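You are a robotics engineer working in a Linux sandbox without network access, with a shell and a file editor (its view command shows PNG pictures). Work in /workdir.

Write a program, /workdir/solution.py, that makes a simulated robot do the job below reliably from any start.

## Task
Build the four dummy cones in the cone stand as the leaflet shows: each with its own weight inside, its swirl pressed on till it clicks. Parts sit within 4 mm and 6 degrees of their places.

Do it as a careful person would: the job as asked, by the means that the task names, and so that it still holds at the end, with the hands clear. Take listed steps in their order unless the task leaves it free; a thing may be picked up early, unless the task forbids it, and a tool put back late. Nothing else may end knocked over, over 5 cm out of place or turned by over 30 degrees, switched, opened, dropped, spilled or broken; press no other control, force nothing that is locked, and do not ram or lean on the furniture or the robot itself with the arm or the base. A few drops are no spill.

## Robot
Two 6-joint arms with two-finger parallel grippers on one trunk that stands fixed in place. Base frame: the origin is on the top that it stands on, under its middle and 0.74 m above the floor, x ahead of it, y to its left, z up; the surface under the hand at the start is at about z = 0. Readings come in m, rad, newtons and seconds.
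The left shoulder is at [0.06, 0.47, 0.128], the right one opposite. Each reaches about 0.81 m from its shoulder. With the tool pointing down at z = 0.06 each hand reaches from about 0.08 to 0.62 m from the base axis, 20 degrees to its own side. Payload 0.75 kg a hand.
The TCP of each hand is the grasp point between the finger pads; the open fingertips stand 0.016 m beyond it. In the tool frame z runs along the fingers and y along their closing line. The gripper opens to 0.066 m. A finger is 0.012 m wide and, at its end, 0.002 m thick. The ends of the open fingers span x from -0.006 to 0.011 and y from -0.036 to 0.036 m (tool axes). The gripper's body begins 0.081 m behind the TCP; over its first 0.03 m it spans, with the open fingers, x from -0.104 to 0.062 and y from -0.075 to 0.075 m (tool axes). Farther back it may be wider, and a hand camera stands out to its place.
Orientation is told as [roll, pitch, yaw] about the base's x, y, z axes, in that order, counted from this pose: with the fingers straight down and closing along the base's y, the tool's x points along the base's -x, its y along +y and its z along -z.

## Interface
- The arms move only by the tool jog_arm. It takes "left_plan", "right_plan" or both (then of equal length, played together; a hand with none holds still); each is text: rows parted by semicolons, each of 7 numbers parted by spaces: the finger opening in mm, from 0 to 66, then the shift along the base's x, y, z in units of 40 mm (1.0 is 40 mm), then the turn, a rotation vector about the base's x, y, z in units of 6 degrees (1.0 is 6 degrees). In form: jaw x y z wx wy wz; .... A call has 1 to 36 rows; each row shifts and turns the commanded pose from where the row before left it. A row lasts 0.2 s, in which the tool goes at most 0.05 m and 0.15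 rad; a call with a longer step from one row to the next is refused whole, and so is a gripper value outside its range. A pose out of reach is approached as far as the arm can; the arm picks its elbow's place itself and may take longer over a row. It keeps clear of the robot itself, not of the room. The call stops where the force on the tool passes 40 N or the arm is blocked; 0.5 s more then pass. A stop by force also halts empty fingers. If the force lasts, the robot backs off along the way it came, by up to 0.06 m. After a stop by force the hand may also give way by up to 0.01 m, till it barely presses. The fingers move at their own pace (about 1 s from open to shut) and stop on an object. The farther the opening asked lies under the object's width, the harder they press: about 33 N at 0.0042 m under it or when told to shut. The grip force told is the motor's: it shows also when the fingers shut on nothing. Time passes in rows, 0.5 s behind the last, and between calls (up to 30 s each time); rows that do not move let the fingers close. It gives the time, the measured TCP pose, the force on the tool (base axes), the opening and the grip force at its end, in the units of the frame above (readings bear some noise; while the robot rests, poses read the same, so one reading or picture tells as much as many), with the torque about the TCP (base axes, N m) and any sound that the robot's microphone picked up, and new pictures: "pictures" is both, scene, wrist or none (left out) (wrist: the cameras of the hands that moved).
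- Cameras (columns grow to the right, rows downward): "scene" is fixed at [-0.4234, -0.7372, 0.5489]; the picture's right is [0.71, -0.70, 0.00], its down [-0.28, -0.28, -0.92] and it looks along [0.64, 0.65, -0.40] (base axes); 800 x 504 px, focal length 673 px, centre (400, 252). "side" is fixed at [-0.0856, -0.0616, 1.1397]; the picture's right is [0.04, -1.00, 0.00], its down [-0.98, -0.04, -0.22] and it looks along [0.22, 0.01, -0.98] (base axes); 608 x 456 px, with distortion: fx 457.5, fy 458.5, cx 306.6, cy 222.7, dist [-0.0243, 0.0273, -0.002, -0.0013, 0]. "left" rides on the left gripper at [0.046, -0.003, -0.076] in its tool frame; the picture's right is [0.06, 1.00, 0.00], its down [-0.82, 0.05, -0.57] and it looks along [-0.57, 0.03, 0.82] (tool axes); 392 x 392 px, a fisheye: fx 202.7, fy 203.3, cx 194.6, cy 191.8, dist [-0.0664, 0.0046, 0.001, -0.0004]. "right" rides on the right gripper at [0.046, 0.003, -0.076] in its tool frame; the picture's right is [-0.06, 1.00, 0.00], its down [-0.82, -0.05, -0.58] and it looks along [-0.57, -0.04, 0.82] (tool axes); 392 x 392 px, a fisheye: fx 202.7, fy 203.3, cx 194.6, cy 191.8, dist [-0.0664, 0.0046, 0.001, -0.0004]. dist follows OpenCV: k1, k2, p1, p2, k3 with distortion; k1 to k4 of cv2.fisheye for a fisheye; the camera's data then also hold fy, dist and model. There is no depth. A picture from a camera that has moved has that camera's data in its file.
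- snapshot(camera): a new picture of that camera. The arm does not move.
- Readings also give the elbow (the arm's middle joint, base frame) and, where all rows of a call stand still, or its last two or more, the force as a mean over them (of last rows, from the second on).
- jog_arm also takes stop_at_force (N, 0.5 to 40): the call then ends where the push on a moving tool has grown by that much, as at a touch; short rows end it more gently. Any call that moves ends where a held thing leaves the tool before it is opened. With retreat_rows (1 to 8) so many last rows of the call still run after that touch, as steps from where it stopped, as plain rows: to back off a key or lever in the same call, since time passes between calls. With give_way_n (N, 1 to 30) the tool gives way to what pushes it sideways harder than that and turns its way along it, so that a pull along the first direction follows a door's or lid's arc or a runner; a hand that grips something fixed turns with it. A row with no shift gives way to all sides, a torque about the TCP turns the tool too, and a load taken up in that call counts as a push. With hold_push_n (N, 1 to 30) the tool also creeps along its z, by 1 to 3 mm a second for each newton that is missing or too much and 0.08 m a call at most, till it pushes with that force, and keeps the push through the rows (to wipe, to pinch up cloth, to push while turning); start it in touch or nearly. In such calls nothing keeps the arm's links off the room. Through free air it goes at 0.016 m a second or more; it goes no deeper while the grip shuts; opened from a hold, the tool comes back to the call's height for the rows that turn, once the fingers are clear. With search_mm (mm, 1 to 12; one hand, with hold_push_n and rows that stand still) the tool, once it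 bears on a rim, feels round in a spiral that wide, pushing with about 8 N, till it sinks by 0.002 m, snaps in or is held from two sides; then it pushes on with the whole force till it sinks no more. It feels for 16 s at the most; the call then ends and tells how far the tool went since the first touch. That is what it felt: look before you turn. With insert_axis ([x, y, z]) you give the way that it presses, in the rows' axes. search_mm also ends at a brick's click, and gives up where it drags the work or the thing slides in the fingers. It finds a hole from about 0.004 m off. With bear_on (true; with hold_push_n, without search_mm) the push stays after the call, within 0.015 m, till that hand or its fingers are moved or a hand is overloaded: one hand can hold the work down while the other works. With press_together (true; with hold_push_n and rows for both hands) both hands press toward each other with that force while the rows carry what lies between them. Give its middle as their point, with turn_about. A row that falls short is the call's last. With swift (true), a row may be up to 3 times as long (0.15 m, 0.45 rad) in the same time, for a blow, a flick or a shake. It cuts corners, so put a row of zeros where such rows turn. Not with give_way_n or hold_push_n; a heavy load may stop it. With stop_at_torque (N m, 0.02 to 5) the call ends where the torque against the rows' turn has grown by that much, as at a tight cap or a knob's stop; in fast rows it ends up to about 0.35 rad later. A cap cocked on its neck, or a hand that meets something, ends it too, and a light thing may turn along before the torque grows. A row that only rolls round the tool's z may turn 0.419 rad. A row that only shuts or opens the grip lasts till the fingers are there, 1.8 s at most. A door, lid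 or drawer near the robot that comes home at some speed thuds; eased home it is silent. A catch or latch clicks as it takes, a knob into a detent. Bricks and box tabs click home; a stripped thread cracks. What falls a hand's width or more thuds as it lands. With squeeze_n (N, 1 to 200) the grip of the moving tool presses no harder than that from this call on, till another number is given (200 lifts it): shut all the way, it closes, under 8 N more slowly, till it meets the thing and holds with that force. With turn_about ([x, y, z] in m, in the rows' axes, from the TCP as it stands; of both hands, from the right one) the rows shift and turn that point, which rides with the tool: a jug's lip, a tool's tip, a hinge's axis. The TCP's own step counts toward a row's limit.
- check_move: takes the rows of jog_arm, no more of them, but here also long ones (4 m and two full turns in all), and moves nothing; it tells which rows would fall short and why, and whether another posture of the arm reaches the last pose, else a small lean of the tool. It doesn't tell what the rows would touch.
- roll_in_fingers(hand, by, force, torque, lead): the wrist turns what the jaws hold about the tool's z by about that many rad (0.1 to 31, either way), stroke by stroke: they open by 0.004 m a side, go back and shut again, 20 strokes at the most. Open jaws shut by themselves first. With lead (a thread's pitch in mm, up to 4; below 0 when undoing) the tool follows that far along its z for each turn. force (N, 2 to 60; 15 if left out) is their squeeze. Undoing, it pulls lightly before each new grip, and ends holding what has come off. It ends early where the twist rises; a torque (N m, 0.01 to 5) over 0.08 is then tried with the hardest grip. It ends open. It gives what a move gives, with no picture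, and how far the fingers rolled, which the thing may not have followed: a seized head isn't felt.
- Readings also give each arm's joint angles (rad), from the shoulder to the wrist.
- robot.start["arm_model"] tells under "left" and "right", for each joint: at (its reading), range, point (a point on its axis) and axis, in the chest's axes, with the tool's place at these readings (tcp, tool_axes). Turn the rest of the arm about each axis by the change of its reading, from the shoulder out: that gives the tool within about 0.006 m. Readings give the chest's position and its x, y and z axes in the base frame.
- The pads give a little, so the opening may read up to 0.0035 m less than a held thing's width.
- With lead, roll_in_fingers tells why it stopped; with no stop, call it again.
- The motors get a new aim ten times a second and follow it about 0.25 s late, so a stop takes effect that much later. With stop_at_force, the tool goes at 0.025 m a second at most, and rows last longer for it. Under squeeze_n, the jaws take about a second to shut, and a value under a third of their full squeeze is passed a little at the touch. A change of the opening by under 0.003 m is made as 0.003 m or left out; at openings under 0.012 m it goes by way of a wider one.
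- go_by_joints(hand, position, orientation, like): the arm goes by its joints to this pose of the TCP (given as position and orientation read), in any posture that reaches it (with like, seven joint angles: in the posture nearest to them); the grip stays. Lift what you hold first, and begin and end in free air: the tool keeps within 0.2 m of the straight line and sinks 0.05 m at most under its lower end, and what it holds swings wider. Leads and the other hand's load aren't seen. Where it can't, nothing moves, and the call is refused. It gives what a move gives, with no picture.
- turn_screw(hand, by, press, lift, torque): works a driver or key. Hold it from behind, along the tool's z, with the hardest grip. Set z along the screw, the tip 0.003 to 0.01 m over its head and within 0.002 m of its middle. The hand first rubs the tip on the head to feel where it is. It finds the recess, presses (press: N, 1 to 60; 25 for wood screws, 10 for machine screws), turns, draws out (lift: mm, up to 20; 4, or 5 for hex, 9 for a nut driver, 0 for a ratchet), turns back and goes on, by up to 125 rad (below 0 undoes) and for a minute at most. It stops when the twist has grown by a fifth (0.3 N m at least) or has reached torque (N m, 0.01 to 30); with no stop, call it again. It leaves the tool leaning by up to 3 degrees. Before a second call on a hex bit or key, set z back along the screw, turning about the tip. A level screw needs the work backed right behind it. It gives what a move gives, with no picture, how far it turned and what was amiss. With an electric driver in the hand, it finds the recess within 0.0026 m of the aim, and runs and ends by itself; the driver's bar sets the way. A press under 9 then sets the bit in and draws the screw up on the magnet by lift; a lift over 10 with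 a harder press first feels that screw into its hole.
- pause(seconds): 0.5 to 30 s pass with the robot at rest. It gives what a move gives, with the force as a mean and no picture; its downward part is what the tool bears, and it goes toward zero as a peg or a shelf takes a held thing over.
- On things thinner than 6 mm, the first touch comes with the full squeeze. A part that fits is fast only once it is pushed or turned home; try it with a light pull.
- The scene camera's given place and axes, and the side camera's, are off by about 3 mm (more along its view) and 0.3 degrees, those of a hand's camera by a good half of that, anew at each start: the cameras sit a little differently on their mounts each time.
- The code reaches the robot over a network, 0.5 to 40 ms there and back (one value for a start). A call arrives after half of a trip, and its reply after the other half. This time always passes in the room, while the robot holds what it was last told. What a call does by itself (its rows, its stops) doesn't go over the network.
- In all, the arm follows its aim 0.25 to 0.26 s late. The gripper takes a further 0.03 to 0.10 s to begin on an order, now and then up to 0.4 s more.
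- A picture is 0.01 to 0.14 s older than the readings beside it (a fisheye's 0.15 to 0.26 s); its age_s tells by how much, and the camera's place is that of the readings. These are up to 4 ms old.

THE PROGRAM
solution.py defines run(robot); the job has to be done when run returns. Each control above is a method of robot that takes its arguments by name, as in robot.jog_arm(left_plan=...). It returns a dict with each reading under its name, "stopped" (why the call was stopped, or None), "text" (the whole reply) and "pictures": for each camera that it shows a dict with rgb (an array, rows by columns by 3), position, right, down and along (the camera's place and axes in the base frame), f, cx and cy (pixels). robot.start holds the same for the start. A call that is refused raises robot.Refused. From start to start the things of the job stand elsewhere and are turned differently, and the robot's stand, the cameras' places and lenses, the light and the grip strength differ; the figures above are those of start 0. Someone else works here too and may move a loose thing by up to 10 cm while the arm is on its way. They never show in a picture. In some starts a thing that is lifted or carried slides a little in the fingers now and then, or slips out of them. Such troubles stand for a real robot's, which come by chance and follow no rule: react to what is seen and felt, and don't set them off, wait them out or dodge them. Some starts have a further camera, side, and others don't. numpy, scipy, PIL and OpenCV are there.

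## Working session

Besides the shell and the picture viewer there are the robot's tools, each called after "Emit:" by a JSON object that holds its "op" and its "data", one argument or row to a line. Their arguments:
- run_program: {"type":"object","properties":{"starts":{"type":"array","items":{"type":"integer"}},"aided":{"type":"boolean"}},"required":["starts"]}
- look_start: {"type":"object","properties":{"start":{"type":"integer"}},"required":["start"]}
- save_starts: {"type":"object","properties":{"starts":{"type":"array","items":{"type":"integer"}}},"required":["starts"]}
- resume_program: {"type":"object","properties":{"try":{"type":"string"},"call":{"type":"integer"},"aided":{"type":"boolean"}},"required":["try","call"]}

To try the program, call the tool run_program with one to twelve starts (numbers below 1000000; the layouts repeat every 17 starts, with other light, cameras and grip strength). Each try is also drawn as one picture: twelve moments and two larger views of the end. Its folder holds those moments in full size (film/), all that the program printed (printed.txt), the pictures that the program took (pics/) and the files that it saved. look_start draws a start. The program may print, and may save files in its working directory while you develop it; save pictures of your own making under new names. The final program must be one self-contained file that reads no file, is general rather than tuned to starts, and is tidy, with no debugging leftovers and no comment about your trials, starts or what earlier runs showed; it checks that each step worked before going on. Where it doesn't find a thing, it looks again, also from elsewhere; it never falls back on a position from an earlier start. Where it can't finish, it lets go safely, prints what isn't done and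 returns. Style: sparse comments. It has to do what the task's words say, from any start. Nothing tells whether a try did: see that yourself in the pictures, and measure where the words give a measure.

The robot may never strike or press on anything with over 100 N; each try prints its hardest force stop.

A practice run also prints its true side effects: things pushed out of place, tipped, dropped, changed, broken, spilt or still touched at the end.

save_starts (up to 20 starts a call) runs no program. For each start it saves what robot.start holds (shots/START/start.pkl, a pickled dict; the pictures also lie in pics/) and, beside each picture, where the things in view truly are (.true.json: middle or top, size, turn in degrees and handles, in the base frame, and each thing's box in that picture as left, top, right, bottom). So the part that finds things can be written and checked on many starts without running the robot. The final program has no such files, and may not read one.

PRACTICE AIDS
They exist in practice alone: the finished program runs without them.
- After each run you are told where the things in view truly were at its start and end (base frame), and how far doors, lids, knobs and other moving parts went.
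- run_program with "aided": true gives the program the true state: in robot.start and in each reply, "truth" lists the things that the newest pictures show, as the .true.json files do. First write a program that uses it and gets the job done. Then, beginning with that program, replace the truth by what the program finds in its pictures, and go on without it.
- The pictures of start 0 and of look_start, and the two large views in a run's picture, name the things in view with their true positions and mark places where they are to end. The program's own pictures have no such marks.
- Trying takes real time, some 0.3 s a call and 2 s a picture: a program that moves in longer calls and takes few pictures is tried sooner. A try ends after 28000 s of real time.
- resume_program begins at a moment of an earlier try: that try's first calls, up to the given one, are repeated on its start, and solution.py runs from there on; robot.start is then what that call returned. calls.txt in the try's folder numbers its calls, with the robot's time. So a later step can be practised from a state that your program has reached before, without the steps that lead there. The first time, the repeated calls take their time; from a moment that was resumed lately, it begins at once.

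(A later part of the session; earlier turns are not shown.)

```bash
cd /workdir && cat src/d_world.py
```

```text
class World:
    """What is known of the bench: the fixtures, the parts and both arms' errors."""

    def __init__(self, arms):
        size = len(ARM_SPREAD)
        self.arms = arms
        self.blocks = {arms[0]: slice(0, size), arms[1]: slice(size, 2 * size),
                       "stand": slice(2 * size, 2 * size + 3), "rack": slice(2 * size + 3, None)}
        self.state = np.zeros(2 * size + 6)
        self.covariance = np.diag(np.r_[ARM_SPREAD, ARM_SPREAD, [.1] * 6] ** 2)
        self.fixtures = {}
        self.leaflet, self.leaflet_scores = None, 0
        self.parts, self.dropped = [], set()

    def fixture(self, name, state=None):
        return flat_pose(*(self.state if state is None else state)[self.blocks[name]])

    def hole(self, slot):
        return self.fixture("stand") @ pose((0, HOLES[slot], 0))

    def seat(self, kind, slot):
        return pose(self.hole(slot)[:3, 3] + UP * SEAT[kind])

    def pockets(self):
        return [self.fixture("rack") @ pose((0, y, RACK_FLOOR)) for y in POCKETS]

    def in_slot(self, slot):
        return [p for p in self.parts if p.place == "stand" and p.slot == slot]

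    def under_stand(self, eye, points):
        """Which points lie behind the stand's top."""
        share = (STAND_TOP - eye[2]) / np.minimum(points[..., 2:] - eye[2], -1e-6)
        local = carried(inverse(self.fixture("stand")), eye + share * (points - eye))
        return ((share[..., 0] < .98) & (abs(local[..., 0] + .0105) < .0475)
                & (abs(local[..., 1]) < .168) & ("stand" in self.fixtures))

    def hidden(self, eye, points, but=None):
        hidden = self.under_stand(eye, points)
        for part in self.parts:
            if part is not but:
                hidden |= part.covers(eye, points - eye, .98, .0015)
        return hidden

    def contrast(self, eye, points, part):
        """Which way the tone changes from the part's outline to what lies behind it."""
        behind = np.zeros((len(points), 3))
        if part.name not in TINTS:
            return behind
        for other in sorted(self.parts, key=lambda p: -np.linalg.norm(p.middle - eye)):
            if other is not part and other.name in TINTS:
                behind[other.covers(eye, points - eye)] = TINTS[other.name]
        return unit(behind - TINTS[part.name])

    def match(self, picture, part, reach):
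        """For each visible edge of the part a row of (point, slopes, error, strength)."""
        edges, outline = part.edges(picture.eye)
        if len(edges):
            pixels, normals = picture.trace(edges)
            keep = picture.sample(picture.clear, pixels) > 0
            keep &= ~self.hidden(picture.eye, edges[:, :3], part)
        if not len(edges) or not keep.any():
            return np.zeros((0, 8))
        points, pixels, normals = edges[keep, :3], pixels[keep], normals[keep]
        outward = np.sign(((pixels - picture.project(part.middle)) * normals).sum(1))
        change = (outward * outline[keep])[:, None] * self.contrast(picture.eye, points, part)
        found, strength = picture.find_edges(pixels, normals, reach, change)
        error = ((found - pixels) * normals).sum(1)
        return np.c_[points, picture.slopes(points, normals), error, strength]

    def fit(self, pictures, part, spread, pivot=None, prior=None, reaches=(5, 3, 2, 2)):
        """Fits the part to its edges; the columns of spread are the prior's one-sigma twists.

        Gives the share of the visible edges that were found, and how many those are.
        """
        pivot = pose(UP * (part.height / 2 if pivot is None else pivot))
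        prior = (part.pose if prior is None else prior) @ pivot
        stiffness = np.linalg.inv(spread @ spread.T)
        for reach in reaches:
            matches = np.vstack([self.match(picture, part, reach) for picture in pictures])
            if len(matches) < 8:
                return 0., 0
            points, slopes, (error, strength) = matches[:, :3], matches[:, 3:6], matches[:, 6:].T
            centre = (part.pose @ pivot)[:3, 3]
            J = np.hstack([slopes, np.cross(points - centre, slopes)])
            drift, step = twist_between(prior, part.pose @ pivot), np.zeros(6)
            for _ in range(4):
                weight = strength / (1 + ((error - J @ step) * 3 / reach) ** 2) * (2 / reach) ** 2
                step = np.linalg.solve(J.T @ (J * weight[:, None]) + stiffness,
                                       J.T @ (weight * error) - stiffness @ drift)
            part.pose = nudged(part.pose, step, centre)
        good = (strength > 0) & (abs(error - J @ step) < (1.6 if part.kind == "swirl" else 1))
        return good.mean(), good.sum()

    def adjust(self, arm, picture, start, fixtures, reaches, anchors=None):
        """One iterated Kalman update from the fixtures' edges.

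        Anchors are rough pixels of the stand's edges to begin from. Gives the new state, its
        covariance, and for each fixture the share and number of edges that were found.
        """
        own, joints = self.blocks[arm], arm.joints(arm.reading)
        state, information = start.copy(), np.linalg.inv(self.covariance)
        owner = np.concatenate([[name] * len(edges) for name, edges in fixtures.items()])

        def camera(errors):
            return arm.true_pose(arm.reading, errors, joints) @ arm.mount

        picture.pose = camera(state[own])
        by_errors = np.array([twist_between(picture.pose, camera(state[own] + 1e-4 * e)) / 1e-4
                              for e in np.eye(len(ARM_SPREAD))]).T
        for reach in ([] if anchors is None else [None] * 3) + list(reaches):
            edges = np.vstack([carried_edges(self.fixture(name, state), model)
                               for name, model in fixtures.items()])
            points, (pixels, normals) = edges[:, :3], picture.trace(edges)
            visible = ((picture.sample(picture.clear, pixels) > 0)
                       & (unit(picture.eye - points)[:, 2] > .2) & ~self.hidden(picture.eye, points))
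            if reach is None:
                found, strength = pixels.copy(), .01 * (owner == "stand")
                found[owner == "stand"] = anchors
            else:
                found, strength = picture.find_edges(pixels, normals, reach)
                strength = strength * visible * min(1, (2 / reach) ** 2)
            error, slopes = ((found - pixels) * normals).sum(1), picture.slopes(points, normals)
            J = np.zeros((len(points), len(state)))
            J[:, own] = -np.hstack([slopes, np.cross(points - picture.eye, slopes)]) @ by_errors
            for name in fixtures:
                lever = points - self.fixture(name, state)[:3, 3]
                J[:, self.blocks[name]] = (np.c_[slopes[:, :2], np.cross(lever, slopes)[:, 2]]
                                           * (owner == name)[:, None])
            step = np.zeros(len(state))
            for power in 1, 1, 2, 2:
                weight = strength / (1 + ((error - J @ step) * 2.5 / (reach or 999)) ** 2) ** power
                normal = J.T @ (J * weight[:, None]) + information
                step = np.linalg.solve(normal, J.T @ (weight * error) - information @ (state - start))
            state = state + step
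            picture.pose = camera(state[own])
        good = (strength > 0) & (abs(error - J @ step) < .8)
        match = {name: (good[owner == name].sum() / max(visible[owner == name].sum(), 1),
                        good[owner == name].sum()) for name in fixtures}
        return state, np.linalg.inv(normal), match

    def accept(self, state, covariance):
        for part in self.parts:
            if part.place in self.fixtures:
                part.pose = (self.fixture(part.place, state) @ inverse(self.fixture(part.place))
                             @ part.pose)
        self.state, self.covariance = state, covariance
        for arm in self.arms:
            arm.errors = state[self.blocks[arm]]

    def lock_on(self, arm, picture):
        """Searches the whole picture for the stand."""
        rough, results = picture.pose, []
        for guess in picture.stand_guesses():
            picture.pose, start = rough, self.state.copy()
            if "stand" not in self.fixtures:
                start[self.blocks["stand"]] = guess
            anchors = picture.project(carried(flat_pose(*guess), STAND_EDGES[:, :3]))
            results.append(self.adjust(arm, picture, start, {**self.fixtures, "stand": STAND_EDGES},
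                                       (6, 5, 4, 3, 3, 2, 2), anchors))
            if results[-1][2]["stand"][0] > .75:
                break
        state, covariance, match = max(results, key=lambda result: np.prod(result[2]["stand"]))
        _note('lock', arm.side, fmt(match))  # DEV
        if match["stand"][0] > .6 and match["stand"][1] > 80:
            self.accept(state, covariance)
            self.fixtures["stand"], arm.calibrated = STAND_EDGES, True

    def find_rack(self, arm, picture):
        """Takes the rack as found once a picture shows all four weights in it."""
        fixtures = {**self.fixtures, "rack": RACK_EDGES}
        for guess in picture.rack_guesses():
            start = self.state.copy()
            start[self.blocks["rack"]] = guess
            state, covariance, match = self.adjust(arm, picture, start, fixtures, (4, 3, 2, 2))
            weights = self.name_weights(picture, self.fixture("rack", state))
            _note('rack', fmt(match), [w.name for w in weights])  # DEV
            if weights and match["rack"][0] > .55 and match["rack"][1] > 22:
                self.accept(state, covariance)
                self.fixtures = fixtures
                self.parts += weights
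                return

    @staticmethod
    def name_weights(picture, rack):
        """The weights in the rack, told apart by their colours; none if that is not plain."""
        posts = [Part("steel", rack @ pose((0, y, RACK_FLOOR))) for y in POCKETS]
        masks, shares = [picture.coloured(name) for name in WEIGHTS], np.zeros((4, 4))
        for share, post in zip(shares, posts):
            rows, columns, rays = picture.around(post.middle, .06)
            own = post.covers(picture.eye, rays, grow=-.003) & (picture.clear[rows, columns] > 0)
            for other in posts:
                if other is not post:
                    own &= ~other.covers(picture.eye, rays)
            if own.sum() > 8:
                share += [mask[rows, columns][own].mean() for mask in masks]
        pockets, names = linear_sum_assignment(-shares)
        _note('votes', (shares * 10).ravel())  # DEV
        if shares[pockets, names].min() < .35:
            return []
        return [Part(WEIGHTS[n], posts[p].pose, "rack") for p, n in zip(pockets, names)]

    def locate_camera(self, arm, picture):
        """Improves the arm's calibration from the fixtures that a hand picture shows."""
        local = np.arange(len(self.state))[self.blocks[arm]][-6:]
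        self.state[local] = self.covariance[local] = self.covariance[:, local] = 0
        self.covariance[local, local] = ARM_SPREAD[-6:] ** 2
        if arm.calibrated:
            unsure = np.sqrt(np.diag(self.covariance)[self.blocks[arm]][3:6]).max() > .008
            state, covariance, match = self.adjust(arm, picture, self.state, self.fixtures,
                                                   (8, 6, 4, 3, 2, 2) if unsure else (3, 2, 2))
            _note('track', arm.side, unsure, fmt(match), state[local] * 1e3)  # DEV
            if match["stand"][0] > .55 and match["stand"][1] > 25:
                self.accept(state, covariance)
        else:
            self.lock_on(arm, picture)
        self.accept(self.state, self.covariance)
        picture.pose = arm.tool @ arm.mount
        if arm.calibrated and "rack" not in self.fixtures:
            self.find_rack(arm, picture)
            picture.pose = arm.tool @ arm.mount

    def locate_fixed_camera(self, picture):
        edges = np.vstack([carried_edges(self.fixture(name), model)
                           for name, model in self.fixtures.items()])
        given, edges = picture.pose, edges[~self.hidden(picture.eye, edges[:, :3])]
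        match = picture.align(edges, .005, (5, 4, 3, 2, 2))
        _note('fixed', round(match, 2), (picture.eye - given[:3, 3]) * 1e3)  # DEV
        if match < .5:
            picture.pose = given

    def find_leaflet(self, picture):
        """Adds up the evidence of all pictures so far; the leaflet cannot overlap the stand."""
        self.leaflet_scores = self.leaflet_scores + picture.leaflet_scores()
        behind_stand = SWEEP_X > self.fixture("stand")[0, 3] + .04
        self.leaflet = flat_pose(*peaks(self.leaflet_scores * behind_stand[:, None], 1)[0])
        _note('leaflet', twist_between(np.eye(4), self.leaflet)[[0, 1, 5]] * [1e3, 1e3, 57.3])  # DEV

    def leaflet_distance(self, points):
        if self.leaflet is None:
            return np.ones(points.shape[:-1])
        local = carried(inverse(self.leaflet), points)
        face = unit(LEAFLET_SLOPE[::-1] * (-1, 1, 1))
        return np.maximum(local @ face, box_distance(local, (0, -LEAFLET_HALF, -1),
                                                     (.195, LEAFLET_HALF, LEAFLET_SLOPE[2])))

    def robot_distance(self, points):
        """Distance to the camera mast and the arms' bases."""
        mast = unit(np.array([-.4, 0, 1]))
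        distances = [np.linalg.norm(points - (points @ mast)[..., None] * mast, axis=-1) - .04]
        posts = [((0, 0), .052, .1)] + [(arm.shoulder[:2], radius, top) for arm in self.arms
                                        for radius, top in ((.068, .16), (.105, .012))]
        for centre, radius, top in posts:
            radial = np.linalg.norm(points[..., :2] - centre, axis=-1) - radius
            distances.append(np.maximum(radial, points[..., 2] - top))
        return np.min(distances, 0)

    def fixture_distance(self, points):
        """Distance to all that is not a part."""
        distances = [self.leaflet_distance(points) - .006, self.robot_distance(points)]
        boxes = {"stand": [((-.056, -.167, -1), (.035, .167, STAND_TOP)),
                           ((-.056, -.187, -1), (.035, .187, .005))],
                 "rack": [((-.019, -.109, -1), (.019, .109, RACK_TOP)),
                          ((-.012, -.13, -1), (.012, .13, .005))]}
        if "stand" in self.fixtures:
            distances.append(self.fixture("stand")[0, 3] + STAND_TO_WALL - points[..., 0])
        for name in self.fixtures:
            local = carried(inverse(self.fixture(name)), points)
            distances += [box_distance(local, low, high) for low, high in boxes[name]]
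        return np.min(distances, 0)

    def distance(self, points, but=()):
        return np.min([self.fixture_distance(points)]
                      + [part.distance(points) for part in self.parts if part not in but], 0)

    def votes(self, picture, part, mask, radius=.075):
        """Rays near the part: +1 where they show its colour, 0 where it would be hidden, else -1."""
        rows, columns, rays = picture.around(part.middle, radius)
        points = picture.eye + rays * np.linalg.norm(part.middle - picture.eye)
        clear = picture.clear[rows, columns] > 0
        votes = np.where(mask[rows, columns], 1., self.hidden(picture.eye, points, part) - 1.)
        return rows, columns, rays, votes * clear

    def colour_mask(self, picture, name, but=None):
        """Where the picture shows that colour, other than on parts that are accounted for."""
        mask = picture.coloured(name)
        if name == "cone":
            mask |= (picture.light < -1.1) & (picture.chroma > .12) & (abs(picture.hue - 35) < 45)
        mask = (mask & (picture.clear > 0)).astype(np.uint8)
        mask = cv2.morphologyEx(mask, cv2.MORPH_OPEN, np.ones((3, 3)))
        contours, _ = cv2.findContours(mask, cv2.RETR_EXTERNAL, cv2.CHAIN_APPROX_SIMPLE)
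        rows, columns = np.nonzero(cv2.drawContours(mask, contours, -1, 1, -1))
        rays = picture.rays_at(rows, columns)
        for part in self.parts:
            if part.place != "bench" and part is not but:
                known = part.covers(picture.eye, rays, grow=.003 if picture.fisheye else .008)
                mask[rows[known], columns[known]] = 0
        return mask

    def detect(self, picture, name):
        """Parts of that name which the picture shows standing on the bench."""
        mask = self.colour_mask(picture, name)
        unexplained, found = mask.copy(), []
        for _ in range(12):
            depth = cv2.distanceTransform(unexplained, cv2.DIST_L2, 3)
            row, column = np.unravel_index(depth.argmax(), depth.shape)
            if depth[row, column] < 4:
                break
            cv2.circle(unexplained, (int(column), int(row)), int(2 * depth[row, column]), 0, -1)
            ray = picture.rays_at(row, column)
            spot = picture.at_height(ray, .06 if name == "cone" else .025)
            part = Part(name, pose(spot * (1, 1, 0)))
            scale = np.linalg.norm(spot - picture.eye) / picture.focal[0]
            if (not on_bench(spot) or ray[2] > -.28 or self.leaflet_distance(spot) < -.01
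                    or depth[row, column] * scale < .4 * part.radius):
                continue
            rows, columns, rays, votes = self.votes(picture, part, mask)
            climb(part, [(picture.eye, rays, votes)], .002 * np.eye(6)[:2])
            inside = votes[part.covers(picture.eye, rays)]
            shown = (inside > 0).sum() / max(len(inside), 1)
            if shown < .45 or (inside < 0).sum() > .36 * (inside > 0).sum():
                continue
            share, _ = self.fit([picture], part, np.diag([.01, .01, .001, .004, .004, .001]))
            if share > .55:
                own = part.covers(picture.eye, rays, grow=.004)
                hull = cv2.convexHull(np.c_[columns[own], rows[own]].astype(np.int32))
                for image in mask, unexplained:
                    cv2.fillConvexPoly(image, hull, 0)
                part.doubt = scale * (3 if picture.fisheye else 6) / (shown * share * -ray[2])
                part.seen_in = picture
                part.quality = (shown, share)  # DEV
                found.append(part)
        return found

    def refit(self, picture, part, close, wide, twists, pivot):
        """Fits a part close to where it was; if that is poor, also from each of the twists."""
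        prior, mask = part.pose, picture.coloured(part.name)
        view = picture.eye, *self.votes(picture, part, mask)[2:]

        def rated(share, count):
            filled = gathered(part, [view]) if part.name in TINTS else 1
            return share * count * max(filled, 1) ** 2, share, part.pose

        best = rated(*self.fit([picture], part, close, pivot))
        _note('inhand' if part.place == 'hand' else 'refit', round(best[1], 2))  # DEV
        if best[1] < .75:
            fits = [(1.25 * best[0], *best[1:])]
            for twist in twists:
                part.pose = nudged(prior, twist, carried(prior, UP * pivot))
                fits.append(rated(*self.fit([picture], part, wide, pivot, prior, (7, 5, 3, 2, 2))))
            best = max(fits, key=lambda fit: fit[0])
        part.pose = best[2]
        return best[1]

    def find_in_hand(self, picture, arm, just_gripped):
        """Fits the held part, which may have slid or turned between the pads."""
        axes = np.kron(np.eye(2), arm.tool[:3, :3])
        slides = [axes @ (x, 0, 0, 0, turn, 0) - np.r_[UP * drop, 0, 0, 0] for x, drop, turn
                  in product((-.005, 0, .005), (-.005, 0, .005, .011, .018), (-.2, 0, .2))]
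        return self.refit(picture, arm.held, axes * (.002, .0005, .002, .005, .03, .005),
                          axes * (.006, .0005, .008, .01, .15, .01),
                          [] if just_gripped else slides, GRIP_HEIGHT[arm.held.kind]) > .45

    def find_again(self, picture, part):
        """Fits a part that sits in the rack or the stand, or is astray."""
        astray = part.place == "astray"
        turn = .01 if part.upright else .04
        spread = np.diag([.002, .002, .002 if astray else .0005, turn, turn, turn])
        shifts = [np.r_[picture.pose[:3, :2] @ shift, 0, 0, 0]
                  for shift in product((-.005, 0, .005), repeat=2) if astray]
        return self.refit(picture, part, spread, 2 * spread, shifts, part.height / 2)

    def missing(self, picture, part):
        """Whether the picture plainly shows bare bench where the part should be."""
        rows, columns, rays, votes = self.votes(picture, part, picture.coloured(part.name))
        inside = part.covers(picture.eye, rays)
        bare = (picture.light[rows, columns] > -.6) & (picture.chroma[rows, columns] < .11)
        return inside.sum() > 30 and (bare & (votes < 0))[inside].mean() > .75

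    def update_parts(self, picture):
        """Brings the list of standing cones and swirls up to date with a picture."""
        for name in ("cone",) + SWIRLS:
            known = [p for p in self.parts if (p.name, p.place) == (name, "bench")]
            self.parts = [p for p in self.parts if p not in known]
            for new in self.detect(picture, name):
                old = min(known, key=lambda p: apart(p.pose, new.pose), default=None)
                if old is None or apart(old.pose, new.pose) > .045:
                    known += [] if name in self.dropped else [new]
                    continue
                if new.doubt < 3 * old.doubt:
                    old.pose, old.doubt = new.pose, new.doubt
                    old.quality = new.quality  # DEV
                old.seen_in = picture
            self.parts += known
            for part in known:
                if part.seen_in is not picture and self.missing(picture, part):
                    _note('missing', part.name, part.pose[:3, 3] * 1e3)  # DEV
                    self.parts.remove(part)
```

```bash
cd /workdir && cat src/dd_hunt.py src/e_plan.py
```

```text
class Hunt:
    """Gathers from many pictures where a lost part lies, and how."""

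    HEIGHTS = (.009, .022, .036, .05, .066, .085, .1, .118)

    def __init__(self, world, name, last_seen):
        self.world, self.name = world, name
        xs = np.arange(-.5, STAND_TO_WALL, .006) + world.fixture("stand")[0, 3]
        z, x, y = np.meshgrid(self.HEIGHTS, xs, np.arange(*BENCH[:, 1], .006), indexing="ij")
        self.points = np.stack([x, y, z], -1).reshape(-1, y.shape[-1], 3)
        free = (world.distance(self.points) > .002) & on_bench(self.points * (0, 1, 0), .04)
        if name in ("black", "steel", "blue"):
            free &= world.robot_distance(self.points) > .02 + .5 * self.points[..., 2]
        self.votes = np.where(free, -2 * self.points[..., 2], -99)
        self.remoteness = 0 if last_seen is None else np.linalg.norm(self.points - last_seen, axis=-1)
        self.evidence = {}

    def steel_mask(self, picture, rays):
        """Steel mirrors the grey around it: it shows as a change, or as streaks on the bench."""
        if picture.fisheye:
            shade = np.clip(picture.light * 100 + 128, 0, 255).astype(np.uint8)
            odd = cv2.absdiff(shade, cv2.medianBlur(shade, 41)) > 13
            track = [picture.at_height(rays[odd], z) for z in (0, .018, .04, .08)]
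            odd[odd] = self.world.fixture_distance(np.array(track)).min(0) > .004
        else:
            odd = picture.changed.copy()
            for pocket in self.world.pockets():
                odd[odd] = ~Part("steel", pocket).covers(picture.eye, rays[odd], grow=.004)
        odd = (odd & (picture.chroma < .2) & (picture.light > -.8)).astype(np.uint8)
        return cv2.morphologyEx(odd, cv2.MORPH_CLOSE, np.ones((7, 7) if picture.fisheye else (3, 3)))

    def weigh(self, picture):
        """Per pixel: 1 where it may show the part, -1 where it plainly does not, else 0."""
        world, rays = self.world, picture.rays @ picture.pose[:3, :3].T
        steel = self.name == "steel"
        mask = self.steel_mask(picture, rays) > 0 if steel else picture.coloured(self.name)
        bare = (picture.light > -.6) & (picture.chroma < .11) & ~mask
        if self.name == "cone":
            mask = world.colour_mask(picture, "cone") > 0
        rays = rays[mask]
        known = np.zeros(len(rays), bool)
        for part in world.parts:
            if part.name == self.name or self.name not in ("blue", "green", "pink"):
                known |= part.covers(picture.eye, rays, grow=.004)
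        marks = list(carried(world.fixture("stand"), SWATCHES))
        if self.name == "black":
            marks += [carried(pocket, UP * (RACK_TOP - RACK_FLOOR)) for pocket in world.pockets()]
        for mark in marks:
            known |= np.linalg.norm(picture.at_height(rays, mark[2]) - mark, axis=1) < .012
        mask[mask] = ~known
        mask = cv2.morphologyEx(mask.astype(np.uint8), cv2.MORPH_OPEN, np.ones((3, 3)))
        return ((mask - bare * (.3 if steel else 1.)) * picture.clear).astype(np.float32)

    def add(self, picture):
        evidence = self.evidence[picture] = self.weigh(picture)
        votes = picture.sample(cv2.blur(evidence, (5, 5)), picture.project(self.points))
        hits, size = tuple(np.argwhere(votes > 0)[:30000].T), .025 if self.name in WEIGHTS else .055
        if len(hits[0]):
            ring = circle((0, 0, 0), size, 8)[:, :3] @ picture.pose[:3, :3].T
            around = picture.sample(evidence, picture.project(self.points[hits][:, None] + ring))
            votes[hits] *= np.clip(2 - 4 * (around > 0).mean(1), 0, 1)  # too large for the part
        self.votes += votes * ~self.world.under_stand(picture.eye, self.points)

    def lead(self):
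        """The likeliest place, if there is any."""
        rank = (self.votes > .7) * self.votes / (.15 + self.remoteness)
        best = np.unravel_index(rank.argmax(), rank.shape)
        _note('lead', self.name, self.points[best] * 1e3, self.votes[best])  # DEV
        return self.points[best] if rank[best] > 0 else None

    def examine(self, pictures, point):
        """Takes in new pictures; if they are close views of a point, they may give the part."""
        for picture in pictures:
            self.add(picture)
        if point is None:
            return None
        part = pictures and self.in_a_seat(pictures)
        for _ in range(3):
            lead = self.lead()
            if part or lead is None or np.linalg.norm((lead - point)[:2]) > .08:
                break
            part = pictures and self.locate(lead, pictures)
            self.votes[np.linalg.norm(self.points - lead, axis=-1) < .03] -= 3
        return part

    def in_a_seat(self, pictures):
        """The part, if it has dropped into a hole of the stand or back into the rack."""
        world, part = self.world, Part(self.name, pose())
        seats = [(world.seat(part.kind, slot), "stand", slot) for slot in range(4)]
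        if part.kind == "weight":
            seats += [(pocket, "rack", None) for pocket in world.pockets()]
        for seat, part.place, part.slot in seats:
            if all(p.kind != part.kind or apart(p.pose, seat) > .015 for p in world.parts):
                part.pose = seat
                share, count = world.fit(pictures, part, np.diag([.001] * 3 + [.01] * 3),
                                         reaches=(3, 2, 2))
                error, part.pose = twist_between(seat, part.pose), seat
                _note('seat', part.place, part.slot, round(share, 2), count, error[:3] * 1e3)  # DEV
                if share > .66 and count > 25 and np.linalg.norm(error[:3]) < .004:
                    return part

    def locate(self, point, pictures):
        """The part, if these hand pictures show it near the point."""
        part, views = Part(self.name, pose(), "astray"), []
        for picture, evidence in self.evidence.items():
            if picture in pictures or not picture.fisheye:
                rows, columns, rays = picture.around(point, .085, 3000)
                votes = evidence[rows, columns]
                there = picture.at_height(rays, point[2])
                keep = (votes != 0) & ~self.world.under_stand(picture.eye, there) | (votes > 0)
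                views.append((picture.eye, rays[keep], votes[keep] / max(len(rays), 1500)))
        moves, starts = np.diag([.002] * 3 + [.05] * 3), []
        for slant, yaw in [(0, 0), (np.pi, 0), *product((1., 1.7), np.arange(6) * np.pi / 3)]:
            part.pose = pose(point, UP * yaw) @ pose(turn=(0, slant, 0)) @ pose(-UP * part.height / 2)
            starts.append((climb(part, views, moves, (5, 2)), part.pose))
        fits = []
        for _, part.pose in sorted(starts, key=lambda start: -start[0])[:5]:
            climb(part, views, moves, (2, 1, .5))
            share, count = self.world.fit(pictures, part, np.diag([.004] * 3 + [.1] * 3))
            fits.append((share * gathered(part, views), share, count, part.pose))
        score, share, count, part.pose = max(fits, key=lambda fit: fit[0])
        area = gathered(part, [(eye, rays, abs(votes)) for eye, rays, votes in views])
        if part.kind == "weight" and lean(part.pose) > np.pi / 2:
            part.pose = part.pose @ pose(UP * part.height, (np.pi, 0, 0))
        gap = part.pose[2, 3] - part.resting(lean(part.pose))[2, 3]
        _note('locate', self.name, part.middle * 1e3, 'lean', round(np.degrees(lean(part.pose))), 'share %.2f n %d fill %.2f gap %.1f' % (share, count, score / max(share * area, 1e-9), gap * 1e3))  # DEV
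        axis = carried(part.pose, np.outer(np.linspace(0, part.height, 9), UP))
        borne = abs(gap) < .008 or abs(self.world.distance(axis).min()) < part.radius + .008
        if share < .6 or count < 40 or score <= .4 * share * area or not borne:
            return None
        if part.upright and gap < .004 and part.kind != "weight":
            part.pose, part.place, part.doubt = pose(part.middle * (1, 1, 0)), "bench", .004
        return part


PAD = np.array([.004, 0, .009])
GRIP_HEIGHT = {"cone": .065, "weight": .071, "swirl": .019}
RELEASE = {"cone": .064, "weight": .024, "swirl": .064}
# Height of a part's foot when it is home, and where it enters its seat.
SEAT = {"cone": .005, "weight": .009, "swirl": .073}
ENTRY = {"cone": STAND_TOP, "weight": .081, "swirl": .089}
REACH, NEAREST, MOST_ROLL = .592, .125, 2.4
TILTS = np.radians([-20, -10, 0, 5, 10, 15, 20, 25, 30, 35, 40])
ALL_TILTS = np.radians(np.arange(-130, 131, 5))
SPINS = np.radians(np.arange(0, 360, 15))
RELAY_COST = 2.5
# Leans at which a fallen part may be let go, with their costs: it rights itself, or it lies.
SLANTS = {"cone": {0: 0, .17: 1.5, 1.38: 14}, "weight": {0: 0, 1.57: 14},
          "swirl": {0: 0, .2: .5, .38: 2, 2.04: 14}}

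# One carry of a part: into its slot, or to a spot of the bench for another grip.
Leg = namedtuple("Leg", "cost arm part frame tilt spin slot spot slant")


def grasp(kind, tilt=0., spin=0.):
    """The tool pose in a part's frame; tilt turns the hand about its closing line."""
    shallow = .004 * np.clip(tilt / .7, -1, 1) ** 3 * (kind == "weight")
    return (pose(UP * GRIP_HEIGHT[kind], UP * spin) @ pose((-shallow, 0, 0), (0, -tilt, 0))
            @ FINGERS_DOWN @ pose(-PAD))


def opening_for(part):
    if part.kind != "weight":
        return WIDE_OPEN
    return .036 if part.place == "rack" else .028


def hand_shape(opening):
    """Spheres that cover the hand, as rows of (centre, radius) in the tool frame."""
    corners = np.array([finger_section(opening, z) for z in (.0174, 0, -.018, -.036, -.055)])
    fingers = np.vstack([corners.reshape(-1, 3), corners[:, :, 1::2].mean(2).reshape(-1, 3)])
    rail = [(x, y, -.082, .012) for x in (-.02, .015) for y in np.linspace(-.065, .065, 9)]
    body = [(.052, 0, -.082, .018), (-.07, 0, -.112, .028), (-.098, 0, -.112, .028),
            (0, 0, -.14, .045), (0, 0, -.2, .045)]
    return np.vstack([np.c_[fingers, np.zeros(len(fingers))], rail, body])


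class Planner:
    """Chooses hands, grips and ways that keep clear of what stands on the bench."""

    def __init__(self, world):
        self.world = world

    def clearance(self, poses, spheres, but=()):
        points = poses[..., None, :3, 3] + spheres[:, :3] @ poses[..., :3, :3].swapaxes(-1, -2)
        height = points[..., 2] * np.where(spheres[:, 3], 1, 3)  # fingertips may go near the bench
        return (np.minimum(self.world.distance(points, but), height) - spheres[:, 3]).min(-1)

    def costs(self, arm, poses, opening, rise, but, least_room=.001):
        """How awkward tool poses are that are approached from rise metres above."""
        stretch = np.maximum(arm.stretch(poses), arm.stretch(raised(poses, rise)))
        radius = np.linalg.norm((arm.wrist(poses) - arm.shoulder)[..., :2], axis=-1)
        roll, (along, below), skew = arm.roll(poses), arm.bend(poses), poses[..., 2, 1]
        usable = ((stretch < REACH) & (radius > NEAREST) & (abs(roll) < MOST_ROLL) & (along > -.42)
                  & (below > .25) & (abs(skew) < .55) & (poses[..., 2, 2] < -.3))
        room, chosen = np.full(usable.shape, -1.), poses[usable]
        room[usable] = np.minimum(
            self.clearance(chosen, hand_shape(opening), but),
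            self.world.distance(arm.wrist(chosen) - .1 * arm.forearm(chosen)) - .04)
        cost = (6 * (1 + poses[..., 2, 2]) + .15 * roll ** 2 + 6 * skew ** 2
                + (np.maximum(stretch - .56, 0) / .03) ** 2 + (np.maximum(.5 - below, 0) / .2) ** 2
                + (np.maximum(.014 - room, 0) / .006) ** 2)
        return np.where(room > least_room, cost, np.inf)

    def best_spins(self, arm, frame, grips, *limits):
        """For each grip the cheapest spin about the frame's z, and its cost."""
        spins = np.array([pose(turn=UP * spin) for spin in SPINS])
        costs = self.costs(arm, frame @ spins @ grips[:, None], *limits)
        return SPINS[costs.argmin(1)], costs.min(1)

    def with_(self, part):
        return self.world.in_slot(part.slot) if part.place == "stand" else [part]

    def free_spots(self, part, arms, count=8):
        """Places on the bench with room around them, handy for these arms."""
        xs, ys = np.meshgrid(np.arange(.08, .5, .02), np.arange(-.44, .45, .02))
        spots = np.c_[xs.ravel(), ys.ravel(), np.zeros(xs.size)]
        room = np.minimum(*(self.world.distance(spots + UP * z, [part]) for z in (.002, .06)))
        far = np.max([np.linalg.norm(spots - arm.shoulder, axis=1) for arm in arms], 0)
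        rank = np.where(room > .042, abs(far - .4) - np.minimum(room, .16 / len(arms)), np.inf)
        best = []
        while len(best) < count and np.isfinite(rank.min()):
            best.append(spots[rank.argmin()])
            rank[np.linalg.norm(spots - best[-1], axis=1) < .1 / len(arms)] = np.inf
        return [pose(spot) for spot in best]

    def ends_standing(self, part, slot, grips):
        """Where a standing part may go next, as (arm, cost of each grip, spot, slant)."""
        kind, arms = part.kind, self.world.arms
        seat, rise = self.world.seat(kind, slot), ENTRY[kind] - SEAT[kind] + .012
        places = {arm: self.best_spins(arm, seat, grips, RELEASE[kind], rise,
                                       [part] + self.world.in_slot(slot))[1] for arm in arms}
        yield from ((arm, places[arm], None, 0) for arm in arms)
        for spot in self.free_spots(part, arms):
            there = {arm: self.best_spins(arm, spot, grips, opening_for(part), .04, [part])[1]
                     for arm in arms}
            rest = RELAY_COST + min((there[arm] + places[arm]).min() for arm in arms)
            yield from ((arm, there[arm] + rest, spot, 0) for arm in arms)

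    def ends_fallen(self, part, grips):
        for arm in self.world.arms:
            for spot in self.free_spots(part, [arm], 4):
                for slant, rest in SLANTS[part.kind].items():
                    for slant in {slant, -slant}:
                        there = self.best_spins(arm, spot, part.resting(slant) @ grips,
                                                opening_for(part), .04, [part])[1]
                        yield arm, there + rest + RELAY_COST, spot, slant

    def plan(self, part, slot):
        """The next leg of a part's way to a slot, or None."""
        tilts, frames = TILTS if part.upright else ALL_TILTS, [part.frame]
        if part.kind == "weight" and not part.upright:
            frames.append(part.pose @ pose(UP * part.height, (np.pi, 0, 0)))
        grips = np.array([grasp(part.kind, tilt) for tilt in tilts])
        limits = opening_for(part), .04, self.with_(part), -.003 if part.place == "astray" else .001
        picks = {arm: [(frame, *self.best_spins(arm, frame, grips, *limits)) for frame in frames]
                 for arm in self.world.arms}
        best = None
        for arm, ends, spot, slant in (self.ends_standing(part, slot, grips) if part.upright
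                                       else self.ends_fallen(part, grips)):
            if spot is not None and best and best.cost < RELAY_COST:
                break
            tried = sum(.5 + np.exp(-((tilts - tilt) / .1) ** 2)
                        for hand, tilt in part.failed_grips if hand is arm)
            for frame, spins, costs in picks[arm]:
                total = costs + ends + tried
                k = total.argmin()
                if total[k] < (best.cost if best else np.inf):
                    best = Leg(total[k], arm, part, frame, tilts[k], spins[k], slot, spot, slant)
        return best

    def put_pose(self, arm, place, slant, rise, but):
        """The best pose for setting the held part down at a place, or None."""
        part = arm.held
        grip = part.resting(slant) @ inverse(arm.hold)
        (spin,), (cost,) = self.best_spins(arm, place, grip[None], RELEASE[part.kind], rise,
                                           [part] + but, -.003)
        _note('put cost', cost)  # DEV
        return place @ pose(turn=UP * spin) @ part.resting(slant) if np.isfinite(cost) else None

    def allows(self, arm, T, part, rise=0., but=()):
        """Whether the hand has room and reach to take or leave the part at this pose."""
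        room = self.clearance(T, hand_shape(RELEASE[part.kind]), [*self.with_(part), *but])
        return room > -.003 and arm.stretch(raised(T, rise)) < REACH + .005

    def route(self, arm, target):
        """Up, round the arm's base and down again, as low as leaves room to spare."""
        start, spheres = arm.tool, hand_shape(max(arm.opening, arm.jaw))
        if arm.held:
            heights = np.linspace(.015, arm.held.height - .015, 4)
            radii = np.maximum(np.interp(heights, *arm.held.profile.T[::-1]), .015)
            spheres = np.vstack([spheres, np.c_[carried(arm.hold, np.outer(heights, UP)), radii]])
        first, last = arm.polar(start), arm.polar(target)
        pace = np.array([.03 / max(first[1], last[1]), .03, .03, .1, .1, .1])
        far = apart(start, target) > .04 or np.linalg.norm((last - first)[3:]) > .5
        routes = []
        for level in np.arange(min(first[2], last[2]), .33, .02):
            corners = np.array([first, first, last, last])
            corners[1:3, 2] = np.maximum(corners[1:3, 2], level)
            legs = [[arm.within_reach(arm.from_polar(step)) for step in
                     np.linspace(a, b, int(np.ceil(np.linalg.norm((b - a) / pace))) + 1)[1:]]
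                    for a, b in zip(corners[:-1], corners[1:])]
            across = legs[0][-1:] + legs[1] or [target]
            room = self.clearance(np.array(across), spheres, [arm.held]).min()
            lowest = min((carried(T, spheres[:, :3])[:, 2] - spheres[:, 3]).min() for T in across)
            if far:
                room = min(room, lowest - CONE_HEIGHT + .006)
            routes.append((room, sum(legs, [])))
            if room > (.02 if far else .005):
                break
        room, path = max(routes, key=lambda route: route[0])
        _note('route', round(level, 2), round(room * 1e3), len(path))  # DEV
        if room < 0:
            raise Setback("there is no free way for the %s arm" % arm.side)
        return path
```

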